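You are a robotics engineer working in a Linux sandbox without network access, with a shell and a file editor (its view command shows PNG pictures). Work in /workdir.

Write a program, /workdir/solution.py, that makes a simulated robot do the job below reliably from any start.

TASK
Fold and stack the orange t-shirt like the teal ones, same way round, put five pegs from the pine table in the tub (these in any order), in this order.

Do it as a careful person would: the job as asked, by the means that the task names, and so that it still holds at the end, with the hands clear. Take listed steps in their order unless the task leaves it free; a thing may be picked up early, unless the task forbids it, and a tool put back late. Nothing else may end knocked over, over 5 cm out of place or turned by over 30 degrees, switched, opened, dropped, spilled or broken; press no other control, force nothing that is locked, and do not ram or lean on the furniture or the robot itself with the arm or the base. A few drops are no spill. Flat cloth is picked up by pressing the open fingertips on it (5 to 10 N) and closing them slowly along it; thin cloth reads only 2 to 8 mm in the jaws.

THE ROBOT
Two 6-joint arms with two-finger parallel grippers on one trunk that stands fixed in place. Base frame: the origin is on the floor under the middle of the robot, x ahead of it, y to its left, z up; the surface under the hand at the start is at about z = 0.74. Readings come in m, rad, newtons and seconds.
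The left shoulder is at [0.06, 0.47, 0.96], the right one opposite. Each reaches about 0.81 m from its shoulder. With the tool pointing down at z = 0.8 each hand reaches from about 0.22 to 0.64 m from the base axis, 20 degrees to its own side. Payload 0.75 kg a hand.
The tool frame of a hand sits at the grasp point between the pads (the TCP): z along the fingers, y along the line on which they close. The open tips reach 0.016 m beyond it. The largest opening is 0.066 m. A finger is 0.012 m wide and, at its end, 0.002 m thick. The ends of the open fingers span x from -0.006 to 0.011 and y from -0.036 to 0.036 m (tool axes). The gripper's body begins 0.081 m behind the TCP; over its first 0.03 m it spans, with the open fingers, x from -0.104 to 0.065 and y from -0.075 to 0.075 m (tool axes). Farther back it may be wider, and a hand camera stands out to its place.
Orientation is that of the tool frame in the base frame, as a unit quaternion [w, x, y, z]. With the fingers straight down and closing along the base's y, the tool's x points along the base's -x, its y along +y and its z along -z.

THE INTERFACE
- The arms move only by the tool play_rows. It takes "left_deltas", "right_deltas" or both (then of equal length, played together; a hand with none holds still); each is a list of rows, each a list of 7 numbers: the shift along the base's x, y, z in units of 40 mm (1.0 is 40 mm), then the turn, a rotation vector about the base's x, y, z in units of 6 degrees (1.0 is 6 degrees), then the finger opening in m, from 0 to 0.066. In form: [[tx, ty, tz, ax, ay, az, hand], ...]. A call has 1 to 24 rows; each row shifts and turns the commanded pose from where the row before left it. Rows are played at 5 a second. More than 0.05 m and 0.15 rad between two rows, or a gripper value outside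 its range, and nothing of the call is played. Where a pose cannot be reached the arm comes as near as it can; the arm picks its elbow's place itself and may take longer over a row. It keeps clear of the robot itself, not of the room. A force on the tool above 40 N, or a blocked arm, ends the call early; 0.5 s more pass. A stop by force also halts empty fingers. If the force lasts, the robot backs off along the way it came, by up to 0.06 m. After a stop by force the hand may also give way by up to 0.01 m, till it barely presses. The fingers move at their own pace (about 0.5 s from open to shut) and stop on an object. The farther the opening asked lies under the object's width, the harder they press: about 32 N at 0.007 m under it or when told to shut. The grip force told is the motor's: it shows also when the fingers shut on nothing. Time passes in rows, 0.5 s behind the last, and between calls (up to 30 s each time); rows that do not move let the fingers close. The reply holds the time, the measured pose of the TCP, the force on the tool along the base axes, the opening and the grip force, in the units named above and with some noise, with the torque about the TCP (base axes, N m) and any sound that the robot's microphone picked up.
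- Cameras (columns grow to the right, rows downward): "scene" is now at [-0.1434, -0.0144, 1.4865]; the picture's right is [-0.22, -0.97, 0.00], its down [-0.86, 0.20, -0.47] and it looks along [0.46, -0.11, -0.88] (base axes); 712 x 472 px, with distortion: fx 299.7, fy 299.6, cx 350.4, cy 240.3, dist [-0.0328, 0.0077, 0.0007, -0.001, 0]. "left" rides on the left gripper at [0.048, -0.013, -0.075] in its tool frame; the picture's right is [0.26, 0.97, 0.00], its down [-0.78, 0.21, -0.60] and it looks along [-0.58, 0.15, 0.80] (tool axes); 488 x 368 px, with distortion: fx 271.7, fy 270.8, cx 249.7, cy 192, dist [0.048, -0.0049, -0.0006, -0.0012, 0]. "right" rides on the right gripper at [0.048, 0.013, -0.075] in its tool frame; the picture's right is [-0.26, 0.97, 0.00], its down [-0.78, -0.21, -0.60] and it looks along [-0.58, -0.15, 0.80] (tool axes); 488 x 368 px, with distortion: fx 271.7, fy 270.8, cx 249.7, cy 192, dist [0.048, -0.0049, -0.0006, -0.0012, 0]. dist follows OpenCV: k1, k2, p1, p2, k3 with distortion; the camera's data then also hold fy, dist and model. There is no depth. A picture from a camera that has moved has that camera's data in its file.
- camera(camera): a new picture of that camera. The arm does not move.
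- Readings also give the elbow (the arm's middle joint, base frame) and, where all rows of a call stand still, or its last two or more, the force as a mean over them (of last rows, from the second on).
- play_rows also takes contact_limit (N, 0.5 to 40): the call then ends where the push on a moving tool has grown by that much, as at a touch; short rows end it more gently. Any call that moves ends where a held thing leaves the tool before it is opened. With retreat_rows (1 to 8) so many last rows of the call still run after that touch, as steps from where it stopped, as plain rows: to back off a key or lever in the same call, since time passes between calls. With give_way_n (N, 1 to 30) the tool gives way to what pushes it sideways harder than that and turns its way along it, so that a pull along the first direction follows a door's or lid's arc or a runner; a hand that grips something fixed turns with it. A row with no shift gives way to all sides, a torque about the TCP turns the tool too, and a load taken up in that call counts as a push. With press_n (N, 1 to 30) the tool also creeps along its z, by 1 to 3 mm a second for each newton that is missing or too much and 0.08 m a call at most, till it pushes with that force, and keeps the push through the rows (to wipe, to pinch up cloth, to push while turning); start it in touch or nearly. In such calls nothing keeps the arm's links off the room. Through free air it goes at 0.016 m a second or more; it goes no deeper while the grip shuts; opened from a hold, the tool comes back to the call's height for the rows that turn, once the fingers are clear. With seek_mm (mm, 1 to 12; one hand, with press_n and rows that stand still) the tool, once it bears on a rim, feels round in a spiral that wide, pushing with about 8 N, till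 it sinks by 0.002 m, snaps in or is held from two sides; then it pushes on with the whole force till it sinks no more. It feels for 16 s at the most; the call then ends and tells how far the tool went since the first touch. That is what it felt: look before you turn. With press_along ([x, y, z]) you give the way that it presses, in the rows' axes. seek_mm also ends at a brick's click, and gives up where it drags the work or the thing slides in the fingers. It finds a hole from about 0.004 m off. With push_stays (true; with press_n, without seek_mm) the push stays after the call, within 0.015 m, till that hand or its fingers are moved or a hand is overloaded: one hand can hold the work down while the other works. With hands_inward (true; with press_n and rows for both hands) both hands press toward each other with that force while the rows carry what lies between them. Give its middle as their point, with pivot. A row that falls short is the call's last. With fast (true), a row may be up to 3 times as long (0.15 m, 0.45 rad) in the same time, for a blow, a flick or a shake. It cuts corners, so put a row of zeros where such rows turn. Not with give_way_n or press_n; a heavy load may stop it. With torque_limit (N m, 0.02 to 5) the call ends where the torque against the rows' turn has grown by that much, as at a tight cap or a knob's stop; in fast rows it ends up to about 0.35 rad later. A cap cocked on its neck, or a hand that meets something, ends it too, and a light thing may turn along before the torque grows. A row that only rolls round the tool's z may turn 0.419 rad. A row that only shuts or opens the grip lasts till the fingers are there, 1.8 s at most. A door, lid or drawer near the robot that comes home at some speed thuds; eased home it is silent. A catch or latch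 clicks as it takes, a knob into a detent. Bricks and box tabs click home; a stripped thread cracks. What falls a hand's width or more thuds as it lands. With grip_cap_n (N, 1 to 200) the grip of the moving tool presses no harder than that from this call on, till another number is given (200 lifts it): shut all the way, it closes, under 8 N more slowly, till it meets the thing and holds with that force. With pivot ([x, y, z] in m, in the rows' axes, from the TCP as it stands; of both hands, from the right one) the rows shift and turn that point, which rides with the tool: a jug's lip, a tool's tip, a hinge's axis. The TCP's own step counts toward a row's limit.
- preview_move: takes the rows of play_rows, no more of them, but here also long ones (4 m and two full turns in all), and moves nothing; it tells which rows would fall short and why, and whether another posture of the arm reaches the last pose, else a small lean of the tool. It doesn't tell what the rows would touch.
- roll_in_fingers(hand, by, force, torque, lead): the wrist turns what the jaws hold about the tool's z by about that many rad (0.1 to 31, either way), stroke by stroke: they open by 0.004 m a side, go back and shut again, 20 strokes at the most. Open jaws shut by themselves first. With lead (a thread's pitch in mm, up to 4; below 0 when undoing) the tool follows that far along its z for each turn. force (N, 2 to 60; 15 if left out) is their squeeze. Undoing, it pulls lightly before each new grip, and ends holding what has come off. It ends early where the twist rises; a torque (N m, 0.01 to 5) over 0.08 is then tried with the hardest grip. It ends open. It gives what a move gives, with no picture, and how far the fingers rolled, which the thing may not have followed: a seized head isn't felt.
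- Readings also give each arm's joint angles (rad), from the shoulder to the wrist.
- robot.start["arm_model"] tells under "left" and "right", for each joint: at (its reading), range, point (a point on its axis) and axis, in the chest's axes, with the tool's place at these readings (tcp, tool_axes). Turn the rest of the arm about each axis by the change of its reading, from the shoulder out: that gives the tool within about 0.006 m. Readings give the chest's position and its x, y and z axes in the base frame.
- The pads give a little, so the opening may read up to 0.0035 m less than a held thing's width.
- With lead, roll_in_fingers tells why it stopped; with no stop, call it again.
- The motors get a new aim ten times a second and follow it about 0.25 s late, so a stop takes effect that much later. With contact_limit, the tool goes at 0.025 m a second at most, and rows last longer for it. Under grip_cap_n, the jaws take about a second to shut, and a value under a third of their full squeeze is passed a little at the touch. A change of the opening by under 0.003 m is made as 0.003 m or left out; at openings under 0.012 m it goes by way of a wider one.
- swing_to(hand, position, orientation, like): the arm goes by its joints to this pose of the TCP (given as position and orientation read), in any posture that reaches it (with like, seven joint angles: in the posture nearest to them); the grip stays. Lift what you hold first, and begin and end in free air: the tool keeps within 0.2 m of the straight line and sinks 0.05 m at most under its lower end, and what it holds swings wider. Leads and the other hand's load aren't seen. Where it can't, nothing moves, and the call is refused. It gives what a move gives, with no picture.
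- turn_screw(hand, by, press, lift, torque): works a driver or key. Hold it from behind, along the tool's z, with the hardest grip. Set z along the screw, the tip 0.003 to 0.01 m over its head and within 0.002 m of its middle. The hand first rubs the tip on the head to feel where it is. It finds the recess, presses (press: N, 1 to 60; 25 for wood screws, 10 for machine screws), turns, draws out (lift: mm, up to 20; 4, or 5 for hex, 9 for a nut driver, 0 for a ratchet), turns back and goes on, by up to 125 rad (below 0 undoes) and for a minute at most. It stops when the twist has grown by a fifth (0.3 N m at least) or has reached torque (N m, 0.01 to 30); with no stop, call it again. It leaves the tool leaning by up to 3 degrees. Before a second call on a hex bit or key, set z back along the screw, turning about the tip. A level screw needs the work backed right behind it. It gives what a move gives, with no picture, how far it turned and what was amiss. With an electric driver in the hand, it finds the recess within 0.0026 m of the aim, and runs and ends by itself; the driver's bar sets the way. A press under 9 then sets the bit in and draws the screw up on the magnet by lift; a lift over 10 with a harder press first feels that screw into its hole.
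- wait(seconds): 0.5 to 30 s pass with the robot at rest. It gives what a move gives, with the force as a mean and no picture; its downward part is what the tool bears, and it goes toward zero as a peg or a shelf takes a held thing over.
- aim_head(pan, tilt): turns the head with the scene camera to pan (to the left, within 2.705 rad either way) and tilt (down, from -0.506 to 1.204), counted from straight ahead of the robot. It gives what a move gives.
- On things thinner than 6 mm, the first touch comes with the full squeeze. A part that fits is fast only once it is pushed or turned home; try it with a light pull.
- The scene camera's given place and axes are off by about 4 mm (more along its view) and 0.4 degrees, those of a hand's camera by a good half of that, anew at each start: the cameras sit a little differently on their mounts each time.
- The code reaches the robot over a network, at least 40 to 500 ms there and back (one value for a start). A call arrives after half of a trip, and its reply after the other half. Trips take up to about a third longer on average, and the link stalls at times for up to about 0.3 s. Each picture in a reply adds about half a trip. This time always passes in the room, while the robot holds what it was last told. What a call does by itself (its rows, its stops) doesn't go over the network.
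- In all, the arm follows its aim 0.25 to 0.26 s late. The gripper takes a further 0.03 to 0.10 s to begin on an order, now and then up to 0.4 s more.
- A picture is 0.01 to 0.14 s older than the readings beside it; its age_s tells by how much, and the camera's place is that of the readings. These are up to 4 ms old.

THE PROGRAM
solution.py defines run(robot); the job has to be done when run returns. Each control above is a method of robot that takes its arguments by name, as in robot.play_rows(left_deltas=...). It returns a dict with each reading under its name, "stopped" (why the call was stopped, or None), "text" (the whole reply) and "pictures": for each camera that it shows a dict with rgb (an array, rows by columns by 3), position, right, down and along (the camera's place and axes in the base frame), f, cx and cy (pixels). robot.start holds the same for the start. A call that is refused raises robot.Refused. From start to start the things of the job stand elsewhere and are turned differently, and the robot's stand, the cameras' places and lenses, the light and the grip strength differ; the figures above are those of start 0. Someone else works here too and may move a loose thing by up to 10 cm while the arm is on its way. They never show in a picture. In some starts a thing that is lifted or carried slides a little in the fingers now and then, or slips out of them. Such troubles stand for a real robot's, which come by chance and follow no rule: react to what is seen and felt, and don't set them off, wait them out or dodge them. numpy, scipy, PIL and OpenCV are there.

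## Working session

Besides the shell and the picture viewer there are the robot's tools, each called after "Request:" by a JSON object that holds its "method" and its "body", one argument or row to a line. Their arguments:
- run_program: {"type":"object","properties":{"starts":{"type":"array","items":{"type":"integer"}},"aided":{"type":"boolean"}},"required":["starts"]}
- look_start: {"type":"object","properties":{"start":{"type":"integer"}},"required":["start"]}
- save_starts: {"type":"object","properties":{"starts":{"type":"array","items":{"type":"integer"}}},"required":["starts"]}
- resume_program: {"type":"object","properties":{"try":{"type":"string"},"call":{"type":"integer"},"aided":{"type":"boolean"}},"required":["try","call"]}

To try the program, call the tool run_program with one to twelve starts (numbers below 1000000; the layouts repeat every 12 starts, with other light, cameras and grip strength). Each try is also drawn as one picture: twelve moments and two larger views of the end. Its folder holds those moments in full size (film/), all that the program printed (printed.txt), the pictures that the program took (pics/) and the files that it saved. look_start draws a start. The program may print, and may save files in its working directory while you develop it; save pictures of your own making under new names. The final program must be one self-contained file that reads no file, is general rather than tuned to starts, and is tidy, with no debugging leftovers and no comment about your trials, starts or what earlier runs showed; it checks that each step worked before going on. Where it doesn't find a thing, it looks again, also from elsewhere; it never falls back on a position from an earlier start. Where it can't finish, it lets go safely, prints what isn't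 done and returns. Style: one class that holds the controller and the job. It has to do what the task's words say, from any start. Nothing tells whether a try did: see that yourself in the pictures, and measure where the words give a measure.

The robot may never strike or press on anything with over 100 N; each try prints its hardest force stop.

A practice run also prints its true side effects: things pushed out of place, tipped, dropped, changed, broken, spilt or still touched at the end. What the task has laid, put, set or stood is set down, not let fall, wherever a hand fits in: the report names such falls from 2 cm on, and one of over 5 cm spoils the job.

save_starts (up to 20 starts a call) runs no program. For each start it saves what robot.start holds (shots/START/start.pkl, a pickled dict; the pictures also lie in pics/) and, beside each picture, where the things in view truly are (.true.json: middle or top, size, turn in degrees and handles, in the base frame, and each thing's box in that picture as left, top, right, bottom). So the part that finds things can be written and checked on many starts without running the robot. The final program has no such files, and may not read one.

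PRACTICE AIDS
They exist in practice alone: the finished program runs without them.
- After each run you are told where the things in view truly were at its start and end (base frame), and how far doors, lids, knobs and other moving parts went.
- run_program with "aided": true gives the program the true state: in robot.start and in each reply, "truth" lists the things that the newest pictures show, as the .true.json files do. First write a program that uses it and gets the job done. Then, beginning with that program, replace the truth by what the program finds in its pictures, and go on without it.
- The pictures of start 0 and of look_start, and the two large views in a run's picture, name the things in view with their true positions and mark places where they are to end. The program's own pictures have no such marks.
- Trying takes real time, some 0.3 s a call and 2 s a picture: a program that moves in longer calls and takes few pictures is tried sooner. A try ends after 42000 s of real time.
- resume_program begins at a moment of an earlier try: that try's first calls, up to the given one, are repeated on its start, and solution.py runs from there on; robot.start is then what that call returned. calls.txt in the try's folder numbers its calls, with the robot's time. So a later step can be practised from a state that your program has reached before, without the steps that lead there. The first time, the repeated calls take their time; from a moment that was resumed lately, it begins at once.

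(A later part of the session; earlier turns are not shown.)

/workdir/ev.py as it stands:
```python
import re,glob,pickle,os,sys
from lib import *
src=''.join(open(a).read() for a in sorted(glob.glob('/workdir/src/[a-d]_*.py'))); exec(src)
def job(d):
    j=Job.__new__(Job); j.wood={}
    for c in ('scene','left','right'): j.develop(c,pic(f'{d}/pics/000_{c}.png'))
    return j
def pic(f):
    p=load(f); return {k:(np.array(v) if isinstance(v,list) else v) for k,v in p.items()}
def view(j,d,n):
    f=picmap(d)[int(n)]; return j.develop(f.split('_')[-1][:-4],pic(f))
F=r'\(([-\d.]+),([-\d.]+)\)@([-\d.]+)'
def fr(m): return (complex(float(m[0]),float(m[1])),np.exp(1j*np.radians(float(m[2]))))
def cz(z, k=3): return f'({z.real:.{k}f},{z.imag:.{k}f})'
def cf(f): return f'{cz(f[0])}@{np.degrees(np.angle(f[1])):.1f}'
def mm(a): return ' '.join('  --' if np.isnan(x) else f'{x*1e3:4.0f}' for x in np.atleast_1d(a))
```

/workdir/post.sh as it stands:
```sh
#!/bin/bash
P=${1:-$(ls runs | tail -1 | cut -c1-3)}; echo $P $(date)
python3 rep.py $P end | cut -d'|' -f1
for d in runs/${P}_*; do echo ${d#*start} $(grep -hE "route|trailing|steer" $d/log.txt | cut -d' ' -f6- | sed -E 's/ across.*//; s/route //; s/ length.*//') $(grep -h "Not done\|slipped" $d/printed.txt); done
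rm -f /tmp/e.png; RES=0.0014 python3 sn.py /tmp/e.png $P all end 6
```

Request:
{"method": "run_program", "body": {
  "starts": [96,97,98,99,100,101,102,103,104,105,106,107],
  "aided": true
}}

```text
start 96: the program ran to its end; ended at 310 s after 215 calls; force stops 0; side effects: none; picture: runs/042_start96/film.png
truly, at the start (base frame, m): orange t-shirt middle [0.441, -0.265, 0.742], its own corners (two of the hem, then the upper outer ends) [[0.228, -0.454, 0.742], [0.193, -0.123, 0.742], [0.529, -0.001, 0.743], [0.582, -0.504, 0.743]], the middle of its top edge [0.643, -0.243, 0.742], 100% lying open; peg middle [0.304, 0.161, 0.748], turned 112.0 degrees; peg tub top [0.739, 0.26, 0.744], turned 75.0 degrees; peg middle [0.327, -0.06, 0.748], turned -169.0 degrees; peg middle [0.59, 0.117, 0.748], turned -60.0 degrees; peg middle [0.236, 0.002, 0.748], turned 89.0 degrees; peg middle [0.469, 0.12, 0.748], turned -23.0 degrees
truly, at the end (base frame, m): orange t-shirt middle [0.355, -0.611, 0.794], its own corners (two of the hem, then the upper outer ends) [[0.421, -0.531, 0.787], [0.443, -0.664, 0.787], [0.4, -0.563, 0.8], [0.427, -0.627, 0.793]], the middle of its top edge [0.468, -0.606, 0.783], 27% lying open; peg middle [0.76, 0.255, 0.752], turned 74.0 degrees; peg tub top [0.735, 0.262, 0.744], turned 75.0 degrees; peg middle [0.74, 0.259, 0.752], turned 66.0 degrees; peg middle [0.726, 0.272, 0.752], turned -113.0 degrees; peg middle [0.761, 0.263, 0.768], turned 85.0 degrees; peg middle [0.738, 0.272, 0.768], turned -102.0 degrees; folded teal t-shirt middle [0.356, -0.616, 0.771], turned -90.0 degrees; folded teal t-shirt middle [0.355, -0.613, 0.75], turned -93.0 degrees

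start 97: the program ran to its end; ended at 386 s after 235 calls; force stops 0; side effects: none; picture: runs/042_start97/film.png
truly, at the start (base frame, m): orange t-shirt middle [0.441, -0.265, 0.742], its own corners (two of the hem, then the upper outer ends) [[0.228, -0.454, 0.742], [0.193, -0.123, 0.742], [0.529, -0.001, 0.743], [0.582, -0.504, 0.743]], the middle of its top edge [0.643, -0.243, 0.742], 100% lying open; peg middle [0.417, 0.182, 0.748], turned -141.0 degrees; peg tub top [0.699, 0.21, 0.744], turned -175.0 degrees; peg middle [0.51, 0.151, 0.748], turned 153.0 degrees; peg middle [0.346, -0.03, 0.748], turned -105.0 degrees; peg middle [0.472, 0.042, 0.748], turned -131.0 degrees; peg middle [0.368, 0.057, 0.748], turned -48.0 degrees; tub middle [0.699, 0.21, 0.762], turned -175.0 degrees
truly, at the end (base frame, m): orange t-shirt middle [0.345, -0.652, 0.794], its own corners (two of the hem, then the upper outer ends) [[0.438, -0.57, 0.796], [0.453, -0.661, 0.79], [0.401, -0.627, 0.792], [0.386, -0.686, 0.795]], the middle of its top edge [0.446, -0.628, 0.79], 27% lying open; peg middle [0.735, 0.225, 0.752], turned 88.0 degrees; peg tub top [0.697, 0.213, 0.744], turned -175.0 degrees; peg middle [0.719, 0.224, 0.752], turned -91.0 degrees; peg middle [0.685, 0.225, 0.752], turned 89.0 degrees; peg middle [0.74, 0.227, 0.768], turned -80.0 degrees; peg middle [0.716, 0.216, 0.768], turned -82.0 degrees; folded teal t-shirt middle [0.36, -0.652, 0.771], turned -80.0 degrees; folded teal t-shirt middle [0.36, -0.642, 0.75], turned -83.0 degrees

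start 98: the program ran to its end; ended at 359 s after 248 calls; force stops 0; side effects: none; picture: runs/042_start98/film.png
truly, at the start (base frame, m): orange t-shirt middle [0.473, -0.121, 0.742], its own corners (two of the hem, then the upper outer ends) [[0.259, -0.31, 0.742], [0.226, 0.021, 0.742], [0.562, 0.141, 0.743], [0.612, -0.361, 0.743]], the middle of its top edge [0.675, -0.101, 0.742], 100% lying open; peg middle [0.371, 0.347, 0.748], turned 4.0 degrees; peg tub top [0.597, 0.313, 0.744], turned -99.0 degrees; peg middle [0.732, 0.305, 0.748], turned -12.0 degrees; peg middle [0.358, 0.184, 0.748], turned -87.0 degrees; peg middle [0.265, 0.138, 0.748], turned -62.0 degrees; peg middle [0.496, 0.165, 0.748], turned -126.0 degrees; tub middle [0.597, 0.313, 0.762], turned -99.0 degrees
truly, at the end (base frame, m): orange t-shirt middle [0.367, -0.513, 0.792], its own corners (two of the hem, then the upper outer ends) [[0.452, -0.422, 0.794], [0.436, -0.596, 0.79], [0.433, -0.46, 0.788], [0.417, -0.538, 0.792]], the middle of its top edge [0.475, -0.497, 0.783], 28% lying open; peg middle [0.63, 0.304, 0.752], turned -110.0 degrees; peg tub top [0.601, 0.313, 0.744], turned -99.0 degrees; peg middle [0.617, 0.32, 0.752], turned -101.0 degrees; peg middle [0.574, 0.327, 0.752], turned -94.0 degrees; peg middle [0.63, 0.313, 0.768], turned -112.0 degrees; peg middle [0.591, 0.329, 0.752], turned -98.0 degrees; folded teal t-shirt middle [0.374, -0.501, 0.771], turned -86.0 degrees; folded teal t-shirt middle [0.374, -0.496, 0.75], turned -89.0 degrees

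start 99: the program ran to its end; ended at 369 s after 243 calls; force stops 0; side effects: none; picture: runs/042_start99/film.png
truly, at the start (base frame, m): orange t-shirt middle [0.506, -0.167, 0.742], its own corners (two of the hem, then the upper outer ends) [[0.296, -0.36, 0.742], [0.256, -0.03, 0.742], [0.59, 0.097, 0.743], [0.65, -0.404, 0.743]], the middle of its top edge [0.707, -0.143, 0.742], 100% lying open; peg middle [0.361, 0.119, 0.748], turned 0.0 degrees; peg tub top [0.693, 0.413, 0.744], turned 105.0 degrees; peg middle [0.285, 0.066, 0.748], turned -93.0 degrees; peg middle [0.308, 0.221, 0.748], turned 75.0 degrees; peg middle [0.645, 0.145, 0.748], turned -155.0 degrees; peg middle [0.531, 0.216, 0.748], turned -158.0 degrees; tub middle [0.693, 0.413, 0.762], turned 105.0 degrees
truly, at the end (base frame, m): orange t-shirt middle [0.484, -0.529, 0.796], its own corners (two of the hem, then the upper outer ends) [[0.574, -0.506, 0.796], [0.543, -0.594, 0.786], [0.54, -0.474, 0.791], [0.528, -0.578, 0.797]], the middle of its top edge [0.6, -0.541, 0.783], 27% lying open; peg middle [0.722, 0.423, 0.752], turned 110.0 degrees; peg tub top [0.693, 0.413, 0.744], turned 105.0 degrees; peg middle [0.694, 0.429, 0.752], turned -84.0 degrees; peg middle [0.678, 0.424, 0.752], turned -74.0 degrees; peg middle [0.719, 0.435, 0.768], turned 104.0 degrees; peg middle [0.695, 0.424, 0.768], turned 101.0 degrees; folded teal t-shirt middle [0.492, -0.535, 0.771], turned -99.0 degrees; folded teal t-shirt middle [0.49, -0.536, 0.75], turned -102.0 degrees

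start 100: the program ran to its end; ended at 328 s after 227 calls; force stops 1, the hardest at 40 N; side effects: none; picture: runs/042_start100/film.png
truly, at the start (base frame, m): orange t-shirt middle [0.441, -0.064, 0.742], its own corners (two of the hem, then the upper outer ends) [[0.228, -0.254, 0.742], [0.193, 0.077, 0.742], [0.529, 0.199, 0.743], [0.582, -0.303, 0.743]], the middle of its top edge [0.643, -0.043, 0.742], 100% lying open; peg middle [0.445, 0.352, 0.748], turned -130.0 degrees; peg tub top [0.696, 0.247, 0.744], turned -69.0 degrees; peg middle [0.225, 0.296, 0.748], turned -3.0 degrees; peg middle [0.305, 0.368, 0.748], turned 87.0 degrees; peg middle [0.444, 0.209, 0.748], turned 23.0 degrees; peg middle [0.63, 0.395, 0.748], turned 106.0 degrees
truly, at the end (base frame, m): orange t-shirt middle [0.329, -0.394, 0.795], its own corners (two of the hem, then the upper outer ends) [[0.426, -0.312, 0.788], [0.416, -0.46, 0.788], [0.378, -0.382, 0.787], [0.366, -0.437, 0.799]], the middle of its top edge [0.433, -0.402, 0.784], 26% lying open; peg middle [0.732, 0.259, 0.752], turned -63.0 degrees; peg tub top [0.69, 0.248, 0.744], turned -67.0 degrees; peg middle [0.715, 0.254, 0.752], turned 115.0 degrees; peg middle [0.689, 0.248, 0.752], turned 114.0 degrees; peg middle [0.72, 0.265, 0.768], turned -67.0 degrees; peg middle [0.698, 0.258, 0.768], turned 105.0 degrees; folded teal t-shirt middle [0.336, -0.394, 0.771], turned -92.0 degrees; folded teal t-shirt middle [0.334, -0.393, 0.75], turned -95.0 degrees

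start 101: the program ran to its end; ended at 316 s after 225 calls; force stops 0; side effects: none; picture: runs/042_start101/film.png
truly, at the start (base frame, m): orange t-shirt middle [0.43, -0.168, 0.742], its own corners (two of the hem, then the upper outer ends) [[0.209, -0.348, 0.742], [0.189, -0.016, 0.742], [0.529, 0.091, 0.743], [0.561, -0.412, 0.743]], the middle of its top edge [0.632, -0.155, 0.742], 100% lying open; peg middle [0.568, 0.142, 0.748], turned 24.0 degrees; peg tub top [0.571, 0.384, 0.744], turned 38.0 degrees; peg middle [0.341, 0.242, 0.748], turned -97.0 degrees; peg middle [0.289, 0.104, 0.748], turned -61.0 degrees; peg middle [0.696, 0.166, 0.748], turned 57.0 degrees; peg middle [0.254, 0.244, 0.748], turned 159.0 degrees; tub middle [0.571, 0.384, 0.762], turned 38.0 degrees
truly, at the end (base frame, m): orange t-shirt middle [0.363, -0.521, 0.795], its own corners (two of the hem, then the upper outer ends) [[0.438, -0.471, 0.787], [0.455, -0.571, 0.787], [0.408, -0.498, 0.8], [0.406, -0.564, 0.797]], the middle of its top edge [0.47, -0.52, 0.784], 27% lying open; peg middle [0.583, 0.355, 0.752], turned -140.0 degrees; peg tub top [0.571, 0.384, 0.744], turned 38.0 degrees; peg middle [0.571, 0.372, 0.752], turned 40.0 degrees; peg middle [0.542, 0.402, 0.752], turned 40.0 degrees; peg middle [0.581, 0.358, 0.768], turned 43.0 degrees; peg middle [0.556, 0.391, 0.752], turned 38.0 degrees; folded teal t-shirt middle [0.368, -0.522, 0.771], turned -93.0 degrees; folded teal t-shirt middle [0.367, -0.523, 0.75], turned -96.0 degrees; tub middle [0.571, 0.384, 0.762], turned 38.0 degrees

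start 102: the program ran to its end; ended at 345 s after 218 calls; force stops 1, the hardest at 42 N; side effects: peg was let fall 2 cm into its place; picture: runs/042_start102/film.png
truly, at the start (base frame, m): orange t-shirt middle [0.47, -0.166, 0.742], its own corners (two of the hem, then the upper outer ends) [[0.266, -0.365, 0.742], [0.216, -0.036, 0.742], [0.545, 0.1, 0.742], [0.621, -0.398, 0.743]], the middle of its top edge [0.671, -0.136, 0.742], 100% lying open; peg middle [0.348, 0.16, 0.748], turned 10.0 degrees; peg tub top [0.754, 0.379, 0.744], turned -99.0 degrees; peg middle [0.421, 0.223, 0.748], turned 171.0 degrees; peg middle [0.351, 0.246, 0.748], turned -96.0 degrees; peg middle [0.622, 0.283, 0.748], turned 161.0 degrees; peg middle [0.461, 0.148, 0.748], turned -155.0 degrees; tub middle [0.754, 0.379, 0.762], turned -99.0 degrees
truly, at the end (base frame, m): orange t-shirt middle [0.327, -0.5, 0.795], its own corners (two of the hem, then the upper outer ends) [[0.408, -0.437, 0.788], [0.406, -0.557, 0.787], [0.369, -0.515, 0.786], [0.384, -0.531, 0.797]], the middle of its top edge [0.439, -0.493, 0.783], 27% lying open; peg middle [0.78, 0.367, 0.752], turned 91.0 degrees; peg tub top [0.747, 0.379, 0.744], turned -100.0 degrees; peg middle [0.733, 0.37, 0.752], turned -95.0 degrees; peg middle [0.763, 0.367, 0.768], turned -106.0 degrees; peg middle [0.743, 0.372, 0.768], turned -103.0 degrees; folded teal t-shirt middle [0.334, -0.502, 0.771], turned -89.0 degrees; folded teal t-shirt middle [0.332, -0.498, 0.75], turned -91.0 degrees

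start 103: the program ran to its end; ended at 435 s after 234 calls; force stops 0; side effects: none; picture: runs/042_start103/film.png
truly, at the start (base frame, m): orange t-shirt middle [0.456, -0.265, 0.742], its own corners (two of the hem, then the upper outer ends) [[0.253, -0.466, 0.742], [0.201, -0.137, 0.742], [0.53, 0.002, 0.743], [0.609, -0.497, 0.743]], the middle of its top edge [0.656, -0.234, 0.742], 100% lying open; peg middle [0.279, -0.047, 0.748], turned 59.0 degrees; peg tub top [0.727, 0.302, 0.744], turned -100.0 degrees; peg middle [0.403, 0.048, 0.748], turned -93.0 degrees; peg middle [0.268, 0.188, 0.748], turned -10.0 degrees; peg middle [0.536, 0.031, 0.748], turned -4.0 degrees; peg middle [0.574, 0.121, 0.748], turned 94.0 degrees
truly, at the end (base frame, m): orange t-shirt middle [0.362, -0.643, 0.793], its own corners (two of the hem, then the upper outer ends) [[0.467, -0.587, 0.792], [0.423, -0.725, 0.788], [0.426, -0.62, 0.787], [0.409, -0.685, 0.792]], the middle of its top edge [0.476, -0.657, 0.783], 30% lying open; peg middle [0.735, 0.299, 0.752], turned -113.0 degrees; peg tub top [0.706, 0.306, 0.744], turned -101.0 degrees; peg middle [0.722, 0.312, 0.752], turned -102.0 degrees; peg middle [0.706, 0.312, 0.752], turned 78.0 degrees; peg middle [0.719, 0.304, 0.768], turned 72.0 degrees; peg middle [0.687, 0.313, 0.752], turned -103.0 degrees; folded teal t-shirt middle [0.367, -0.649, 0.771], turned -97.0 degrees; folded teal t-shirt middle [0.365, -0.651, 0.75], turned -99.0 degrees
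truly, parts that move: top dark chest of drawers dark drawer slides from 0 (shut) to 313 (open) mm: 0 at the start, 0 to 0 on the way, 0 at the end

start 104: the program ran to its end; ended at 382 s after 228 calls; force stops 0; side effects: none; picture: runs/042_start104/film.png
truly, at the start (base frame, m): orange t-shirt middle [0.441, -0.265, 0.742], its own corners (two of the hem, then the upper outer ends) [[0.228, -0.454, 0.742], [0.193, -0.123, 0.742], [0.529, -0.001, 0.743], [0.582, -0.504, 0.743]], the middle of its top edge [0.643, -0.243, 0.742], 100% lying open; peg middle [0.479, 0.058, 0.748], turned 35.0 degrees; peg tub top [0.687, 0.298, 0.744], turned 105.0 degrees; peg middle [0.379, 0.184, 0.748], turned -112.0 degrees; peg middle [0.361, 0.087, 0.748], turned -169.0 degrees; peg middle [0.577, 0.062, 0.748], turned 154.0 degrees; peg middle [0.347, 0.01, 0.748], turned 170.0 degrees; tub middle [0.687, 0.298, 0.762], turned 105.0 degrees
truly, at the end (base frame, m): orange t-shirt middle [0.355, -0.627, 0.793], its own corners (two of the hem, then the upper outer ends) [[0.403, -0.555, 0.787], [0.445, -0.663, 0.787], [0.382, -0.56, 0.796], [0.423, -0.666, 0.802]], the middle of its top edge [0.467, -0.608, 0.783], 28% lying open; peg middle [0.704, 0.315, 0.752], turned -84.0 degrees; peg tub top [0.683, 0.303, 0.744], turned 105.0 degrees; peg middle [0.684, 0.316, 0.752], turned 103.0 degrees; peg middle [0.664, 0.309, 0.752], turned 94.0 degrees; peg middle [0.7, 0.32, 0.768], turned -73.0 degrees; peg middle [0.678, 0.308, 0.768], turned 106.0 degrees; folded teal t-shirt middle [0.36, -0.629, 0.771], turned -72.0 degrees; folded teal t-shirt middle [0.358, -0.623, 0.75], turned -74.0 degrees

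start 105: the program ran to its end; ended at 357 s after 231 calls; force stops 0; side effects: none; picture: runs/042_start105/film.png
truly, at the start (base frame, m): orange t-shirt middle [0.441, -0.065, 0.742], its own corners (two of the hem, then the upper outer ends) [[0.228, -0.254, 0.742], [0.193, 0.077, 0.742], [0.529, 0.199, 0.743], [0.582, -0.304, 0.743]], the middle of its top edge [0.643, -0.043, 0.742], 100% lying open; peg middle [0.477, 0.252, 0.748], turned -14.0 degrees; peg tub top [0.485, 0.381, 0.744], turned 180.0 degrees; peg middle [0.682, 0.378, 0.748], turned 17.0 degrees; peg middle [0.317, 0.33, 0.748], turned 176.0 degrees; peg middle [0.281, 0.264, 0.748], turned -143.0 degrees; peg middle [0.63, 0.251, 0.748], turned 26.0 degrees; tub middle [0.485, 0.381, 0.762], turned 180.0 degrees
truly, at the end (base frame, m): orange t-shirt middle [0.408, -0.447, 0.794], its own corners (two of the hem, then the upper outer ends) [[0.489, -0.369, 0.788], [0.49, -0.48, 0.789], [0.461, -0.418, 0.792], [0.472, -0.459, 0.794]], the middle of its top edge [0.525, -0.424, 0.779], 31% lying open; peg middle [0.529, 0.392, 0.752], turned 83.0 degrees; peg tub top [0.485, 0.381, 0.744], turned 180.0 degrees; peg middle [0.5, 0.395, 0.752], turned 93.0 degrees; peg middle [0.46, 0.393, 0.752], turned -90.0 degrees; peg middle [0.514, 0.396, 0.764], turned -84.0 degrees; peg middle [0.481, 0.391, 0.752], turned -88.0 degrees; folded teal t-shirt middle [0.408, -0.443, 0.771], turned -78.0 degrees; folded teal t-shirt middle [0.408, -0.434, 0.75], turned -81.0 degrees; tub middle [0.485, 0.381, 0.762], turned 180.0 degrees

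start 106: the program ran to its end; ended at 395 s after 236 calls; force stops 0; side effects: none; picture: runs/042_start106/film.png
truly, at the start (base frame, m): orange t-shirt middle [0.488, -0.174, 0.742], its own corners (two of the hem, then the upper outer ends) [[0.275, -0.364, 0.742], [0.24, -0.033, 0.742], [0.576, 0.089, 0.743], [0.629, -0.413, 0.743]], the middle of its top edge [0.69, -0.153, 0.742], 100% lying open; peg middle [0.233, 0.299, 0.748], turned -171.0 degrees; peg tub top [0.745, 0.326, 0.744], turned 103.0 degrees; peg middle [0.57, 0.427, 0.748], turned 174.0 degrees; peg middle [0.42, 0.202, 0.748], turned -153.0 degrees; peg middle [0.536, 0.247, 0.748], turned -16.0 degrees; peg middle [0.606, 0.146, 0.748], turned -41.0 degrees; tub middle [0.745, 0.326, 0.762], turned 103.0 degrees
truly, at the end (base frame, m): orange t-shirt middle [0.367, -0.563, 0.794], its own corners (two of the hem, then the upper outer ends) [[0.459, -0.494, 0.793], [0.425, -0.641, 0.792], [0.384, -0.58, 0.795], [0.418, -0.593, 0.798]], the middle of its top edge [0.479, -0.551, 0.783], 29% lying open; peg middle [0.787, 0.347, 0.752], turned 100.0 degrees; peg tub top [0.745, 0.335, 0.744], turned 105.0 degrees; peg middle [0.75, 0.344, 0.752], turned 103.0 degrees; peg middle [0.729, 0.346, 0.752], turned 96.0 degrees; peg middle [0.769, 0.355, 0.752], turned -84.0 degrees; peg middle [0.753, 0.35, 0.767], turned -61.0 degrees; folded teal t-shirt middle [0.375, -0.563, 0.771], turned -87.0 degrees; folded teal t-shirt middle [0.375, -0.559, 0.75], turned -89.0 degrees
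truly, parts that move: top dark chest of drawers dark drawer slides from 0 (shut) to 313 (open) mm: 0 at the start, 0 to 0 on the way, 0 at the end

start 107: the program ran to its end; ended at 375 s after 257 calls; force stops 2, the hardest at 54 N; side effects: none; picture: runs/042_start107/film.png
truly, at the start (base frame, m): orange t-shirt middle [0.491, -0.214, 0.742], its own corners (two of the hem, then the upper outer ends) [[0.278, -0.404, 0.742], [0.243, -0.073, 0.742], [0.579, 0.049, 0.743], [0.632, -0.453, 0.743]], the middle of its top edge [0.693, -0.193, 0.742], 100% lying open; peg middle [0.353, 0.138, 0.748], turned 177.0 degrees; peg tub top [0.72, 0.288, 0.744], turned -30.0 degrees; peg middle [0.286, 0.235, 0.748], turned -139.0 degrees; peg middle [0.578, 0.211, 0.748], turned -39.0 degrees; peg middle [0.542, 0.137, 0.748], turned 166.0 degrees; peg middle [0.299, 0.037, 0.748], turned 115.0 degrees
truly, at the end (base frame, m): orange t-shirt middle [0.402, -0.586, 0.794], its own corners (two of the hem, then the upper outer ends) [[0.478, -0.523, 0.788], [0.488, -0.627, 0.787], [0.439, -0.521, 0.797], [0.459, -0.603, 0.796]], the middle of its top edge [0.512, -0.564, 0.783], 27% lying open; peg middle [0.732, 0.278, 0.752], turned 70.0 degrees; peg tub top [0.711, 0.29, 0.744], turned -31.0 degrees; peg middle [0.71, 0.277, 0.752], turned -118.0 degrees; peg middle [0.696, 0.292, 0.752], turned -110.0 degrees; peg middle [0.72, 0.272, 0.768], turned 64.0 degrees; peg middle [0.701, 0.278, 0.768], turned -121.0 degrees; folded teal t-shirt middle [0.41, -0.588, 0.771], turned -76.0 degrees; folded teal t-shirt middle [0.409, -0.578, 0.75], turned -78.0 degrees
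```

```bash
cd /workdir && ./post.sh 042 | tail -13 | cut -c1-150; python3 q.py 042; for d in runs/042_*; do echo ${d#*start} $(grep -hE "NOTE.*(collar|over)|^slide|^pat " $d/log.txt | awk '/collar/{s=1; printf "| %s ", $4} /over/{printf "[%s %s %s %s] ",$4,$5,$6,$7} /^slide/{if(s) printf "S"} /^pat/{printf "P"}'); done; grep -H -B2 -A1 "stopped" runs/042*/log.txt | cut -c10-135
```

```text
107 pile 7,-0 1.4 edges near/far/r/l 14,-3,11,-3 rot -1 size 198,175 top 32 hem-neck -24,-37 neck v 1 
100 straight 0.19 trailing -8.3 steer 0.007 trailing -9.8 steer -0.005
101 straight 0.18 trailing -7.8 steer 0.008 trailing -7.8 steer -0.000
102 straight 0.22 trailing -0.8 steer 0.023 trailing -1.6 steer -0.003
103 straight 0.17 trailing -11.4 steer 0.000 trailing -12.3 steer -0.003
104 straight 0.22 trailing -5.1 steer 0.014 trailing -2.5 steer 0.009
105 straight 0.15 trailing -6.0 steer 0.012 trailing -4.6 steer 0.005
106 straight 0.19 trailing -2.6 steer 0.019 trailing 5.6 steer 0.027
107 straight 0.18 trailing -11.4 steer 0.000 trailing -9.0 steer 0.008
96 straight 0.19 trailing -5.9 steer 0.012 trailing -1.8 steer 0.013
97 straight 0.21 trailing -8.1 steer 0.007 trailing -5.4 steer 0.009
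98 straight 0.19 trailing -12.0 steer -0.001 trailing -10.6 steer 0.005
99 straight 0.10 trailing -11.0 steer 0.001 trailing -17.2 steer -0.020
042 96  227  192   87   -1 |   -5    4   -2    6 |    4    6    5   13 |   10   15   34    1 
042 97  220  196   90   -1 |    3  -12   -4   11 |    6    3    3    8 |   10   -9   34    8 
042 98  227  212   85    6 |    1    4   11    8 |    4    8   13    7 |   -3    3   35    1 
042 99  228  181   89    0 |   -0   -0  -11    3 |    3    6    3    9 |   11   11   35    1 
042 100  224  202   85   -1 |   -1   -3    6    6 |    4   11    6   15 |   -5   -1   38    2 
042 101  224  195   87   -0 |   -3   -2   -2    8 |    6    8    3    8 |    7    5   34    2 
042 102  230  183   89    4 |   -0   -1   -8    6 |    3    9    3    7 |    7    8   33    1 
042 103  238  213   88   -4 |    4    8   13   12 |    6    9    8    6 |    5   12   30    1 
042 104  233  194   88   -8 |   -3    7    7    5 |    5   10    3    5 |  -13   10   34    1 
042 105  229  206   88   -2 |   -4    5   12    4 |    6    6    5    9 |   -5   20   31   -3 
042 106  235  203   87   -0 |    2    4    4   11 |    3   10    7    7 |    6    7   32    1 
042 107  230  192   89   -2 |    2    2    5   -1 |    4    7    8    4 |   -2    7   32    1 
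        229  196   88   -1 |   -0    3    4    6 |    4    8    5    8 |    6    8   34    1
          5   10    2    3 |    3    5    8    4 |    1    2    3    3 |    7    7    2    2
          L    W fill  rot | over: near far r l  | stick near far r l  | neck v,u top low
100 | 0.001-0.012j [-8 -1 2 9] | -0.003-0.006j [-6 -1 6 5]
101 | 0.007+0.006j [-4 1 6 -1] | 0.005+0.010j [-4 -3 8 -3] SSS
102 | 0.007+0.002j [-2 -1 2 -7] | 0.007+0.004j [-0 -1 4 -7]
103 | 0.009+0.002j [6 3 12 11] | 0.009+0.000j [6 3 12 11] PPP| 0.011+0.000j [6 3 12 11] PPP| 0.011+0.000j [6 3 12 11] PPP| 0.011+0.000j [6 3 12 11]
104 | 0.013-0.020j [4 -1 -6 11] SSS| 0.011-0.010j [4 -3 2 3] | 0.011-0.012j [4 -3 4 5]
105 | 0.019-0.006j [2 -1 4 11] | 0.019-0.004j [2 -3 6 9]
106 | 0.009+0.006j [-0 3 10 1] | 0.009+0.006j [2 1 10 3]
107 | 0.009-0.006j [-0 1 -4 3] | 0.007-0.004j [-0 1 -2 3]
96 | 0.013+0.008j [2 -5 8 -5] | 0.013+0.008j [2 -5 8 -5]
97 | 0.001+0.012j [-10 -3 10 -5] | -0.005+0.012j [-12 3 12 -7]
98 | -0.001+0.016j [-0 7 18 -3] SSS| 0.007+0.000j [4 -1 6 11] | 0.007+0.004j [4 1 8 9]
99 | 0.017+0.012j [-2 -1 4 -19] SSS| 0.017+0.000j [-2 -1 -6 -9] | 0.017+0.008j [-0 1 4 -13]
start100/log.txt-press     #213 t=311/2090 l tip=[0.643,0.388,0.001] lag=[-3,1,2] L=3 F=[-3,1,7] o=48.7 g=0 
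start100/log.txt-press     #214 t=312/2090 l tip=[0.644,0.389,0.001] lag=[-4,1,-1] L=4 F=[20,-1,13] o=49.3 g=2 
start100/log.txt:take_peg  #215 t=313/2091 l tip=[0.642,0.387,0.001] lag=[0,0,8] L=3 F=[25,-4,3] o=26.6 g=0 stopped in row 2 (
start100/log.txt-take_peg  #216 t=314/2092 l tip=[0.641,0.387,0.001] lag=[0,0,8] L=3 F=[-2,0,1] o=17.1 g=28 

start102/log.txt-press     #48 t=84/753 l tip=[0.27,-0.139,0.018] lag=[3,1,-6] L=25 F=[-10,25,17] o=50.4 g=1 
start102/log.txt-press     #48 t=84/753 r tip=[0.298,-0.254,0.012] lag=[0,2,-9] L=26 F=[-10,-11,19] o=50.1 g=1 
start102/log.txt:pinch     #49 t=86/796 l tip=[0.272,-0.142,0.009] lag=[0,0,8] L=26 F=[7,-18,0] o=3.6 g=31 stopped in row 8 (l
start102/log.txt:pinch     #49 t=86/796 r tip=[0.299,-0.251,0.004] lag=[0,0,8] L=26 F=[-3,0,2] o=7.8 g=5 stopped in row 8 (lef
start102/log.txt-pinch     #50 t=88/839 r tip=[0.299,-0.25,0.004] lag=[1,0,8] L=26 F=[-2,1,2] o=4.5 g=32 

start107/log.txt-press     #134 t=212/2094 l tip=[0.291,0.247,0.0] lag=[1,-2,-3] L=1 F=[-6,6,7] o=49.9 g=0 
start107/log.txt-press     #135 t=212/2095 l tip=[0.291,0.247,0.0] lag=[1,-2,-4] L=1 F=[-9,8,13] o=50.4 g=1 
start107/log.txt:take_peg  #136 t=214/2095 l tip=[0.286,0.253,-0.001] lag=[0,0,8] L=1 F=[-6,5,1] o=32.4 g=0 stopped in row 2 (
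start107/log.txt-take_peg  #137 t=215/2096 l tip=[0.285,0.253,-0.0] lag=[0,0,8] L=1 F=[-5,3,0] o=50.4 g=0 

start107/log.txt-press     #150 t=230/2108 l tip=[0.282,0.255,0.0] lag=[2,-4,5] L=1 F=[-5,6,7] o=49.9 g=0 
start107/log.txt-press     #151 t=231/2109 l tip=[0.282,0.255,-0.0] lag=[2,-4,5] L=1 F=[-9,9,11] o=50.4 g=1 
start107/log.txt:take_peg  #152 t=232/2110 l tip=[0.273,0.262,-0.001] lag=[0,0,8] L=3 F=[-2,1,6] o=24.0 g=6 stopped in row 2 (
start107/log.txt-take_peg  #153 t=233/2111 l tip=[0.273,0.262,-0.001] lag=[0,0,8] L=3 F=[0,-1,3] o=17.3 g=30 
```

View /tmp/e.png

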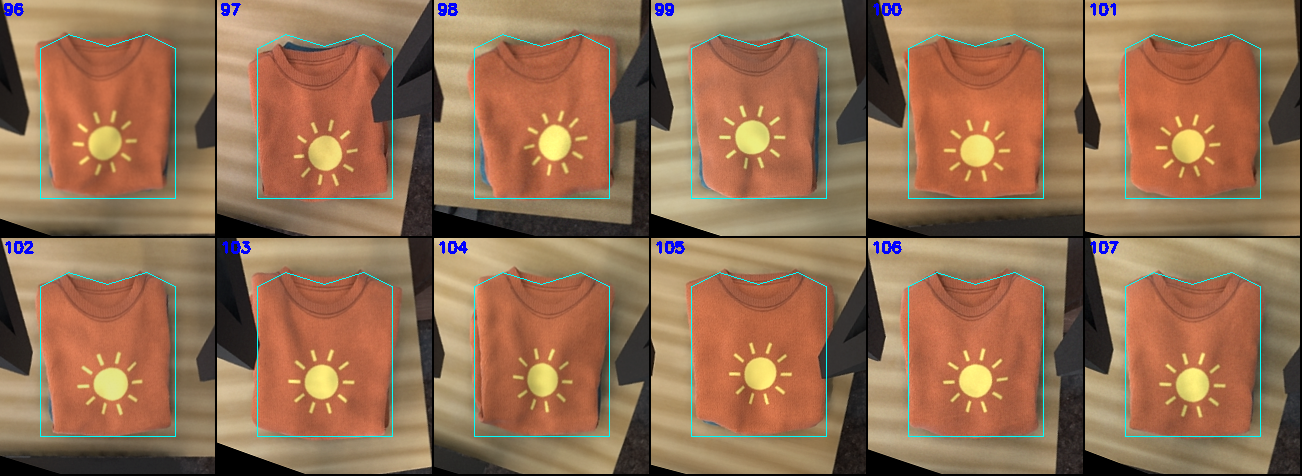

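```bash
cd /workdir && mkdir -p dev/v24 && cp src/*.py dev/v24/; cat tub.py | head -20; for d in runs/042_*; do echo ${d#*start} $(grep -h "scene tub" $d/log.txt | awk '{print $5}') $(cat $d/printed.txt); done; grep -h "peg True" runs/042*/log.txt | awk '{printf "%s ", $6}'; echo; grep -E "NOTE.*tub|set_peg" runs/042_start103/log.txt | cut -c1-100 | head -60; grep -E "teal|SNAP pat|^pat" runs/042_start103/log.txt | cut -c1-120 | head -12
```

```text
from ev import *
for d in sorted(glob.glob(f'runs/{sys.argv[1]}_*'),key=lambda s:int(s.split('start')[1])):
    L=open(d+'/log.txt').read().split('\n'); out=[]; tb=None; last=None; r0=None
    for k,l in enumerate(L):
        if 'scene tub' in l:
            t=complex(l.split()[4]); o=unit(t-SHOULDER['left']); r0=r0 or abs(t-SHOULDER['left'])
            if last: out.append(last+f' mv{((t-tb)/o).real*1e3:.0f}'); last=None
            tb=t
        if 'PEEK' in l and 'white' in l: off=complex(*eval(l.split()[-1]))/o
        if l.startswith('set_peg') and L[k+1].startswith('set_peg') and L[k+2].startswith('park'):
            l=L[k-1]
            if 'tip' not in l: continue
            p=eval(re.search(r'tip=(\S+)',l)[1]); z=(complex(*p[:2])-tb)/o*1e3-off
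            last=f"o{off.real:.0f} s{z.real:.0f} z{p[2]*1e3:.0f} L{re.search(r'L=(\d+)',l)[1]} F{eval(re.search(r'F=(\S+)',l)[1])[2]}"
    print(d.split('start')[1],f'{r0:.2f}',' | '.join(out))
100 0.704+0.251j 0.707+0.252j 0.705+0.251j 0.698+0.252j 0.698+0.251j 0.698+0.251j
101 0.571+0.392j 0.572+0.392j 0.572+0.393j 0.571+0.392j 0.572+0.392j 0.572+0.393j 0.572+0.393j
102 0.762+0.386j 0.762+0.386j 0.759+0.386j 0.754+0.386j 0.754+0.386j 0.753+0.386j
103 0.729+0.304j 0.728+0.304j 0.726+0.305j 0.709+0.308j 0.709+0.308j 0.708+0.308j
104 0.686+0.307j 0.686+0.307j 0.686+0.309j 0.683+0.312j 0.682+0.313j 0.682+0.313j
105 0.496+0.388j 0.496+0.388j 0.497+0.388j 0.497+0.388j 0.497+0.388j 0.497+0.388j
106 0.746+0.326j 0.747+0.326j 0.746+0.328j 0.746+0.328j 0.746+0.334j 0.747+0.334j
107 0.730+0.289j 0.730+0.289j 0.730+0.289j 0.730+0.289j 0.725+0.289j 0.721+0.291j 0.721+0.290j 0.721+0.291j 0.721+0.291j
96 0.745+0.262j 0.745+0.261j 0.743+0.262j 0.742+0.263j 0.742+0.263j 0.740+0.263j
97 0.713+0.224j 0.718+0.227j 0.718+0.227j 0.718+0.227j 0.718+0.226j 0.711+0.227j
98 0.616+0.321j 0.616+0.321j 0.616+0.321j 0.616+0.321j 0.616+0.322j 0.621+0.321j
99 0.694+0.413j 0.695+0.413j 0.695+0.413j 0.695+0.413j 0.695+0.413j 0.695+0.413j
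(-0+2j) (1+2j) (1+2j) (1+1j) (-1-1j) (-1+1j) 1j (-2+0j) -0j (-1+0j) -1j (1+1j) (-21-54j) -0j (2+1j) (-0+1j) (2+1j) 2j (1-1j) (-0+1j) (1+1j) (-1-1j) (-0-0j) -1j (-0-1j) (-1-1j) (1-1j) -1j (1-1j) (-1-1j) (-0-1j) (-3-0j) (-2+1j) (-2-1j) (-1-2j) (-0-2j) (-2-1j) (-1-1j) (-1-1j) -2j (-1-1j) (-1-1j) (-0+0j) (-0+0j) (-0-0j) -0j (-1+0j) (-1-0j) -1j (-0-1j) (-1+1j) (-1-0j) 3j (-2+2j) (-3+1j) (-2+0j) (5+3j) (-2+0j) (1-1j) (-3+1j) (-1-1j) (-1-1j) 
   NOTE #139 scene tub 0.729+0.304j 0.76 0.94
   NOTE #151 tub (-6+5j) 14 14
set_peg   #152 t=297/2321 l tip=[0.746,0.307,0.059] lag=[7,-3,16] L=36 F=[7,-3,4] o=17.0 g=33 
set_peg   #153 t=298/2322 l tip=[0.745,0.31,0.028] lag=[8,-5,17] L=36 F=[8,-3,4] o=17.0 g=33 
set_peg   #154 t=299/2323 l tip=[0.745,0.31,0.017] lag=[8,-5,15] L=37 F=[-7,1,6] o=17.0 g=33 
set_peg   #155 t=301/2324 l tip=[0.746,0.311,0.017] lag=[8,-6,15] L=37 F=[-14,3,5] o=24.8 g=0 
set_peg   #156 t=303/2326 l tip=[0.757,0.31,0.097] lag=[4,-8,20] L=36 F=[-4,0,-8] o=24.8 g=0 
   NOTE #158 scene tub 0.728+0.304j 0.65 0.94
   NOTE #170 tub (-5+4j) 15 15
set_peg   #171 t=328/2347 l tip=[0.724,0.314,0.06] lag=[8,-7,15] L=30 F=[8,-2,5] o=16.3 g=31 
set_peg   #172 t=329/2348 l tip=[0.721,0.314,0.031] lag=[11,-7,16] L=30 F=[1,-1,4] o=16.3 g=31 
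set_peg   #173 t=330/2349 l tip=[0.723,0.314,0.024] lag=[9,-7,11] L=31 F=[-8,1,7] o=16.3 g=31 
set_peg   #174 t=331/2351 l tip=[0.724,0.314,0.023] lag=[8,-7,7] L=31 F=[-22,5,11] o=16.3 g=30 
set_peg   #175 t=333/2352 l tip=[0.727,0.313,0.025] lag=[5,-6,5] L=31 F=[-25,6,10] o=23.7 g=0 
set_peg   #176 t=334/2354 l tip=[0.734,0.311,0.096] lag=[6,-6,19] L=30 F=[-5,0,-8] o=24.4 g=0 
   NOTE #178 scene tub 0.726+0.305j 0.60 0.94
   NOTE #190 tub (-6+5j) 15 16
set_peg   #191 t=361/2375 l tip=[0.704,0.314,0.06] lag=[7,-3,15] L=24 F=[6,-2,5] o=15.5 g=34 
set_peg   #192 t=362/2377 l tip=[0.704,0.316,0.037] lag=[7,-4,16] L=23 F=[8,-3,5] o=15.5 g=33 
set_peg   #193 t=364/2378 l tip=[0.705,0.316,0.029] lag=[6,-5,12] L=24 F=[9,-4,5] o=15.5 g=33 
set_peg   #194 t=365/2379 l tip=[0.706,0.316,0.028] lag=[5,-5,9] L=24 F=[16,-5,7] o=15.5 g=33 
set_peg   #195 t=366/2381 l tip=[0.702,0.317,0.02] lag=[9,-6,17] L=23 F=[-10,0,4] o=23.3 g=0 
set_peg   #196 t=368/2383 l tip=[0.716,0.315,0.107] lag=[3,-6,15] L=23 F=[-8,2,-7] o=23.3 g=0 
   NOTE #198 scene tub 0.709+0.308j 0.59 0.92
   NOTE #209 tub (-7+4j) 15 16
set_peg   #210 t=393/2402 l tip=[0.721,0.314,0.058] lag=[6,-7,17] L=29 F=[7,-2,5] o=14.4 g=31 
set_peg   #211 t=394/2404 l tip=[0.719,0.315,0.041] lag=[7,-7,18] L=29 F=[7,-4,4] o=14.4 g=31 
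set_peg   #212 t=395/2405 l tip=[0.719,0.315,0.03] lag=[7,-7,15] L=29 F=[8,-2,4] o=14.4 g=31 
set_peg   #213 t=396/2407 l tip=[0.717,0.315,0.027] lag=[10,-8,19] L=28 F=[-21,4,4] o=22.6 g=0 
set_peg   #214 t=399/2410 l tip=[0.731,0.312,0.115] lag=[3,-6,15] L=28 F=[-6,2,-8] o=22.6 g=0 
   NOTE #216 scene tub 0.709+0.308j 0.57 0.97
   NOTE #227 tub (-6+4j) 13 16
set_peg   #228 t=424/2431 l tip=[0.697,0.318,0.061] lag=[9,-7,14] L=22 F=[7,-3,5] o=17.0 g=33 
set_peg   #229 t=426/2432 l tip=[0.696,0.318,0.043] lag=[10,-7,13] L=22 F=[8,-2,4] o=17.0 g=33 
set_peg   #230 t=427/2434 l tip=[0.697,0.318,0.034] lag=[8,-6,9] L=22 F=[8,-2,8] o=17.0 g=33 
set_peg   #231 t=428/2436 l tip=[0.695,0.319,0.026] lag=[10,-7,17] L=22 F=[11,-3,4] o=25.2 g=0 
set_peg   #232 t=430/2439 l tip=[0.709,0.316,0.112] lag=[5,-6,16] L=22 F=[-6,0,-7] o=25.2 g=0 
   NOTE #234 scene tub 0.708+0.308j 0.57 0.97
   FIND #66 scene teal (0.033,-0.611)@-7.8 mid (0.368,-0.657) [-5.0, -6.0] 0.93 0.89
   FIND #68 right teal (0.037,-0.602)@-4.3 mid (0.374,-0.627) [-5.0, -4.0] 0.85 0.94
   PEEK #71 right teal 22 [7, 11] (0.8,16.1)
   PEEK #73 right teal 21 [9, 12] (-2.4,16.4)
   FIND #95 scene teal (0.034,-0.610)@-7.9 mid (0.368,-0.656) [-6.0, -5.0] 0.93 0.71
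   SNAP pat 105 (0.037,-0.602)@-4.3
   SNAP pat 118 (0.037,-0.602)@-4.3
pat       #119 t=232/2175 r tip=[0.426,-0.511,0.039] lag=[8,-6,3] L=1 F=[4,-1,6] o=50.0 g=0 
pat       #120 t=234/2190 r tip=[0.436,-0.565,0.054] lag=[1,-1,0] L=1 F=[-14,4,2] o=50.0 g=0 
pat       #121 t=236/2211 r tip=[0.433,-0.516,0.14] lag=[1,-2,0] L=1 F=[0,0,-9] o=50.0 g=0 
   SNAP pat 124 (0.037,-0.602)@-4.3
pat       #125 t=247/2218 r tip=[0.412,-0.512,0.045] lag=[8,-4,-3] L=1 F=[3,-1,6] o=50.0 g=0 
```

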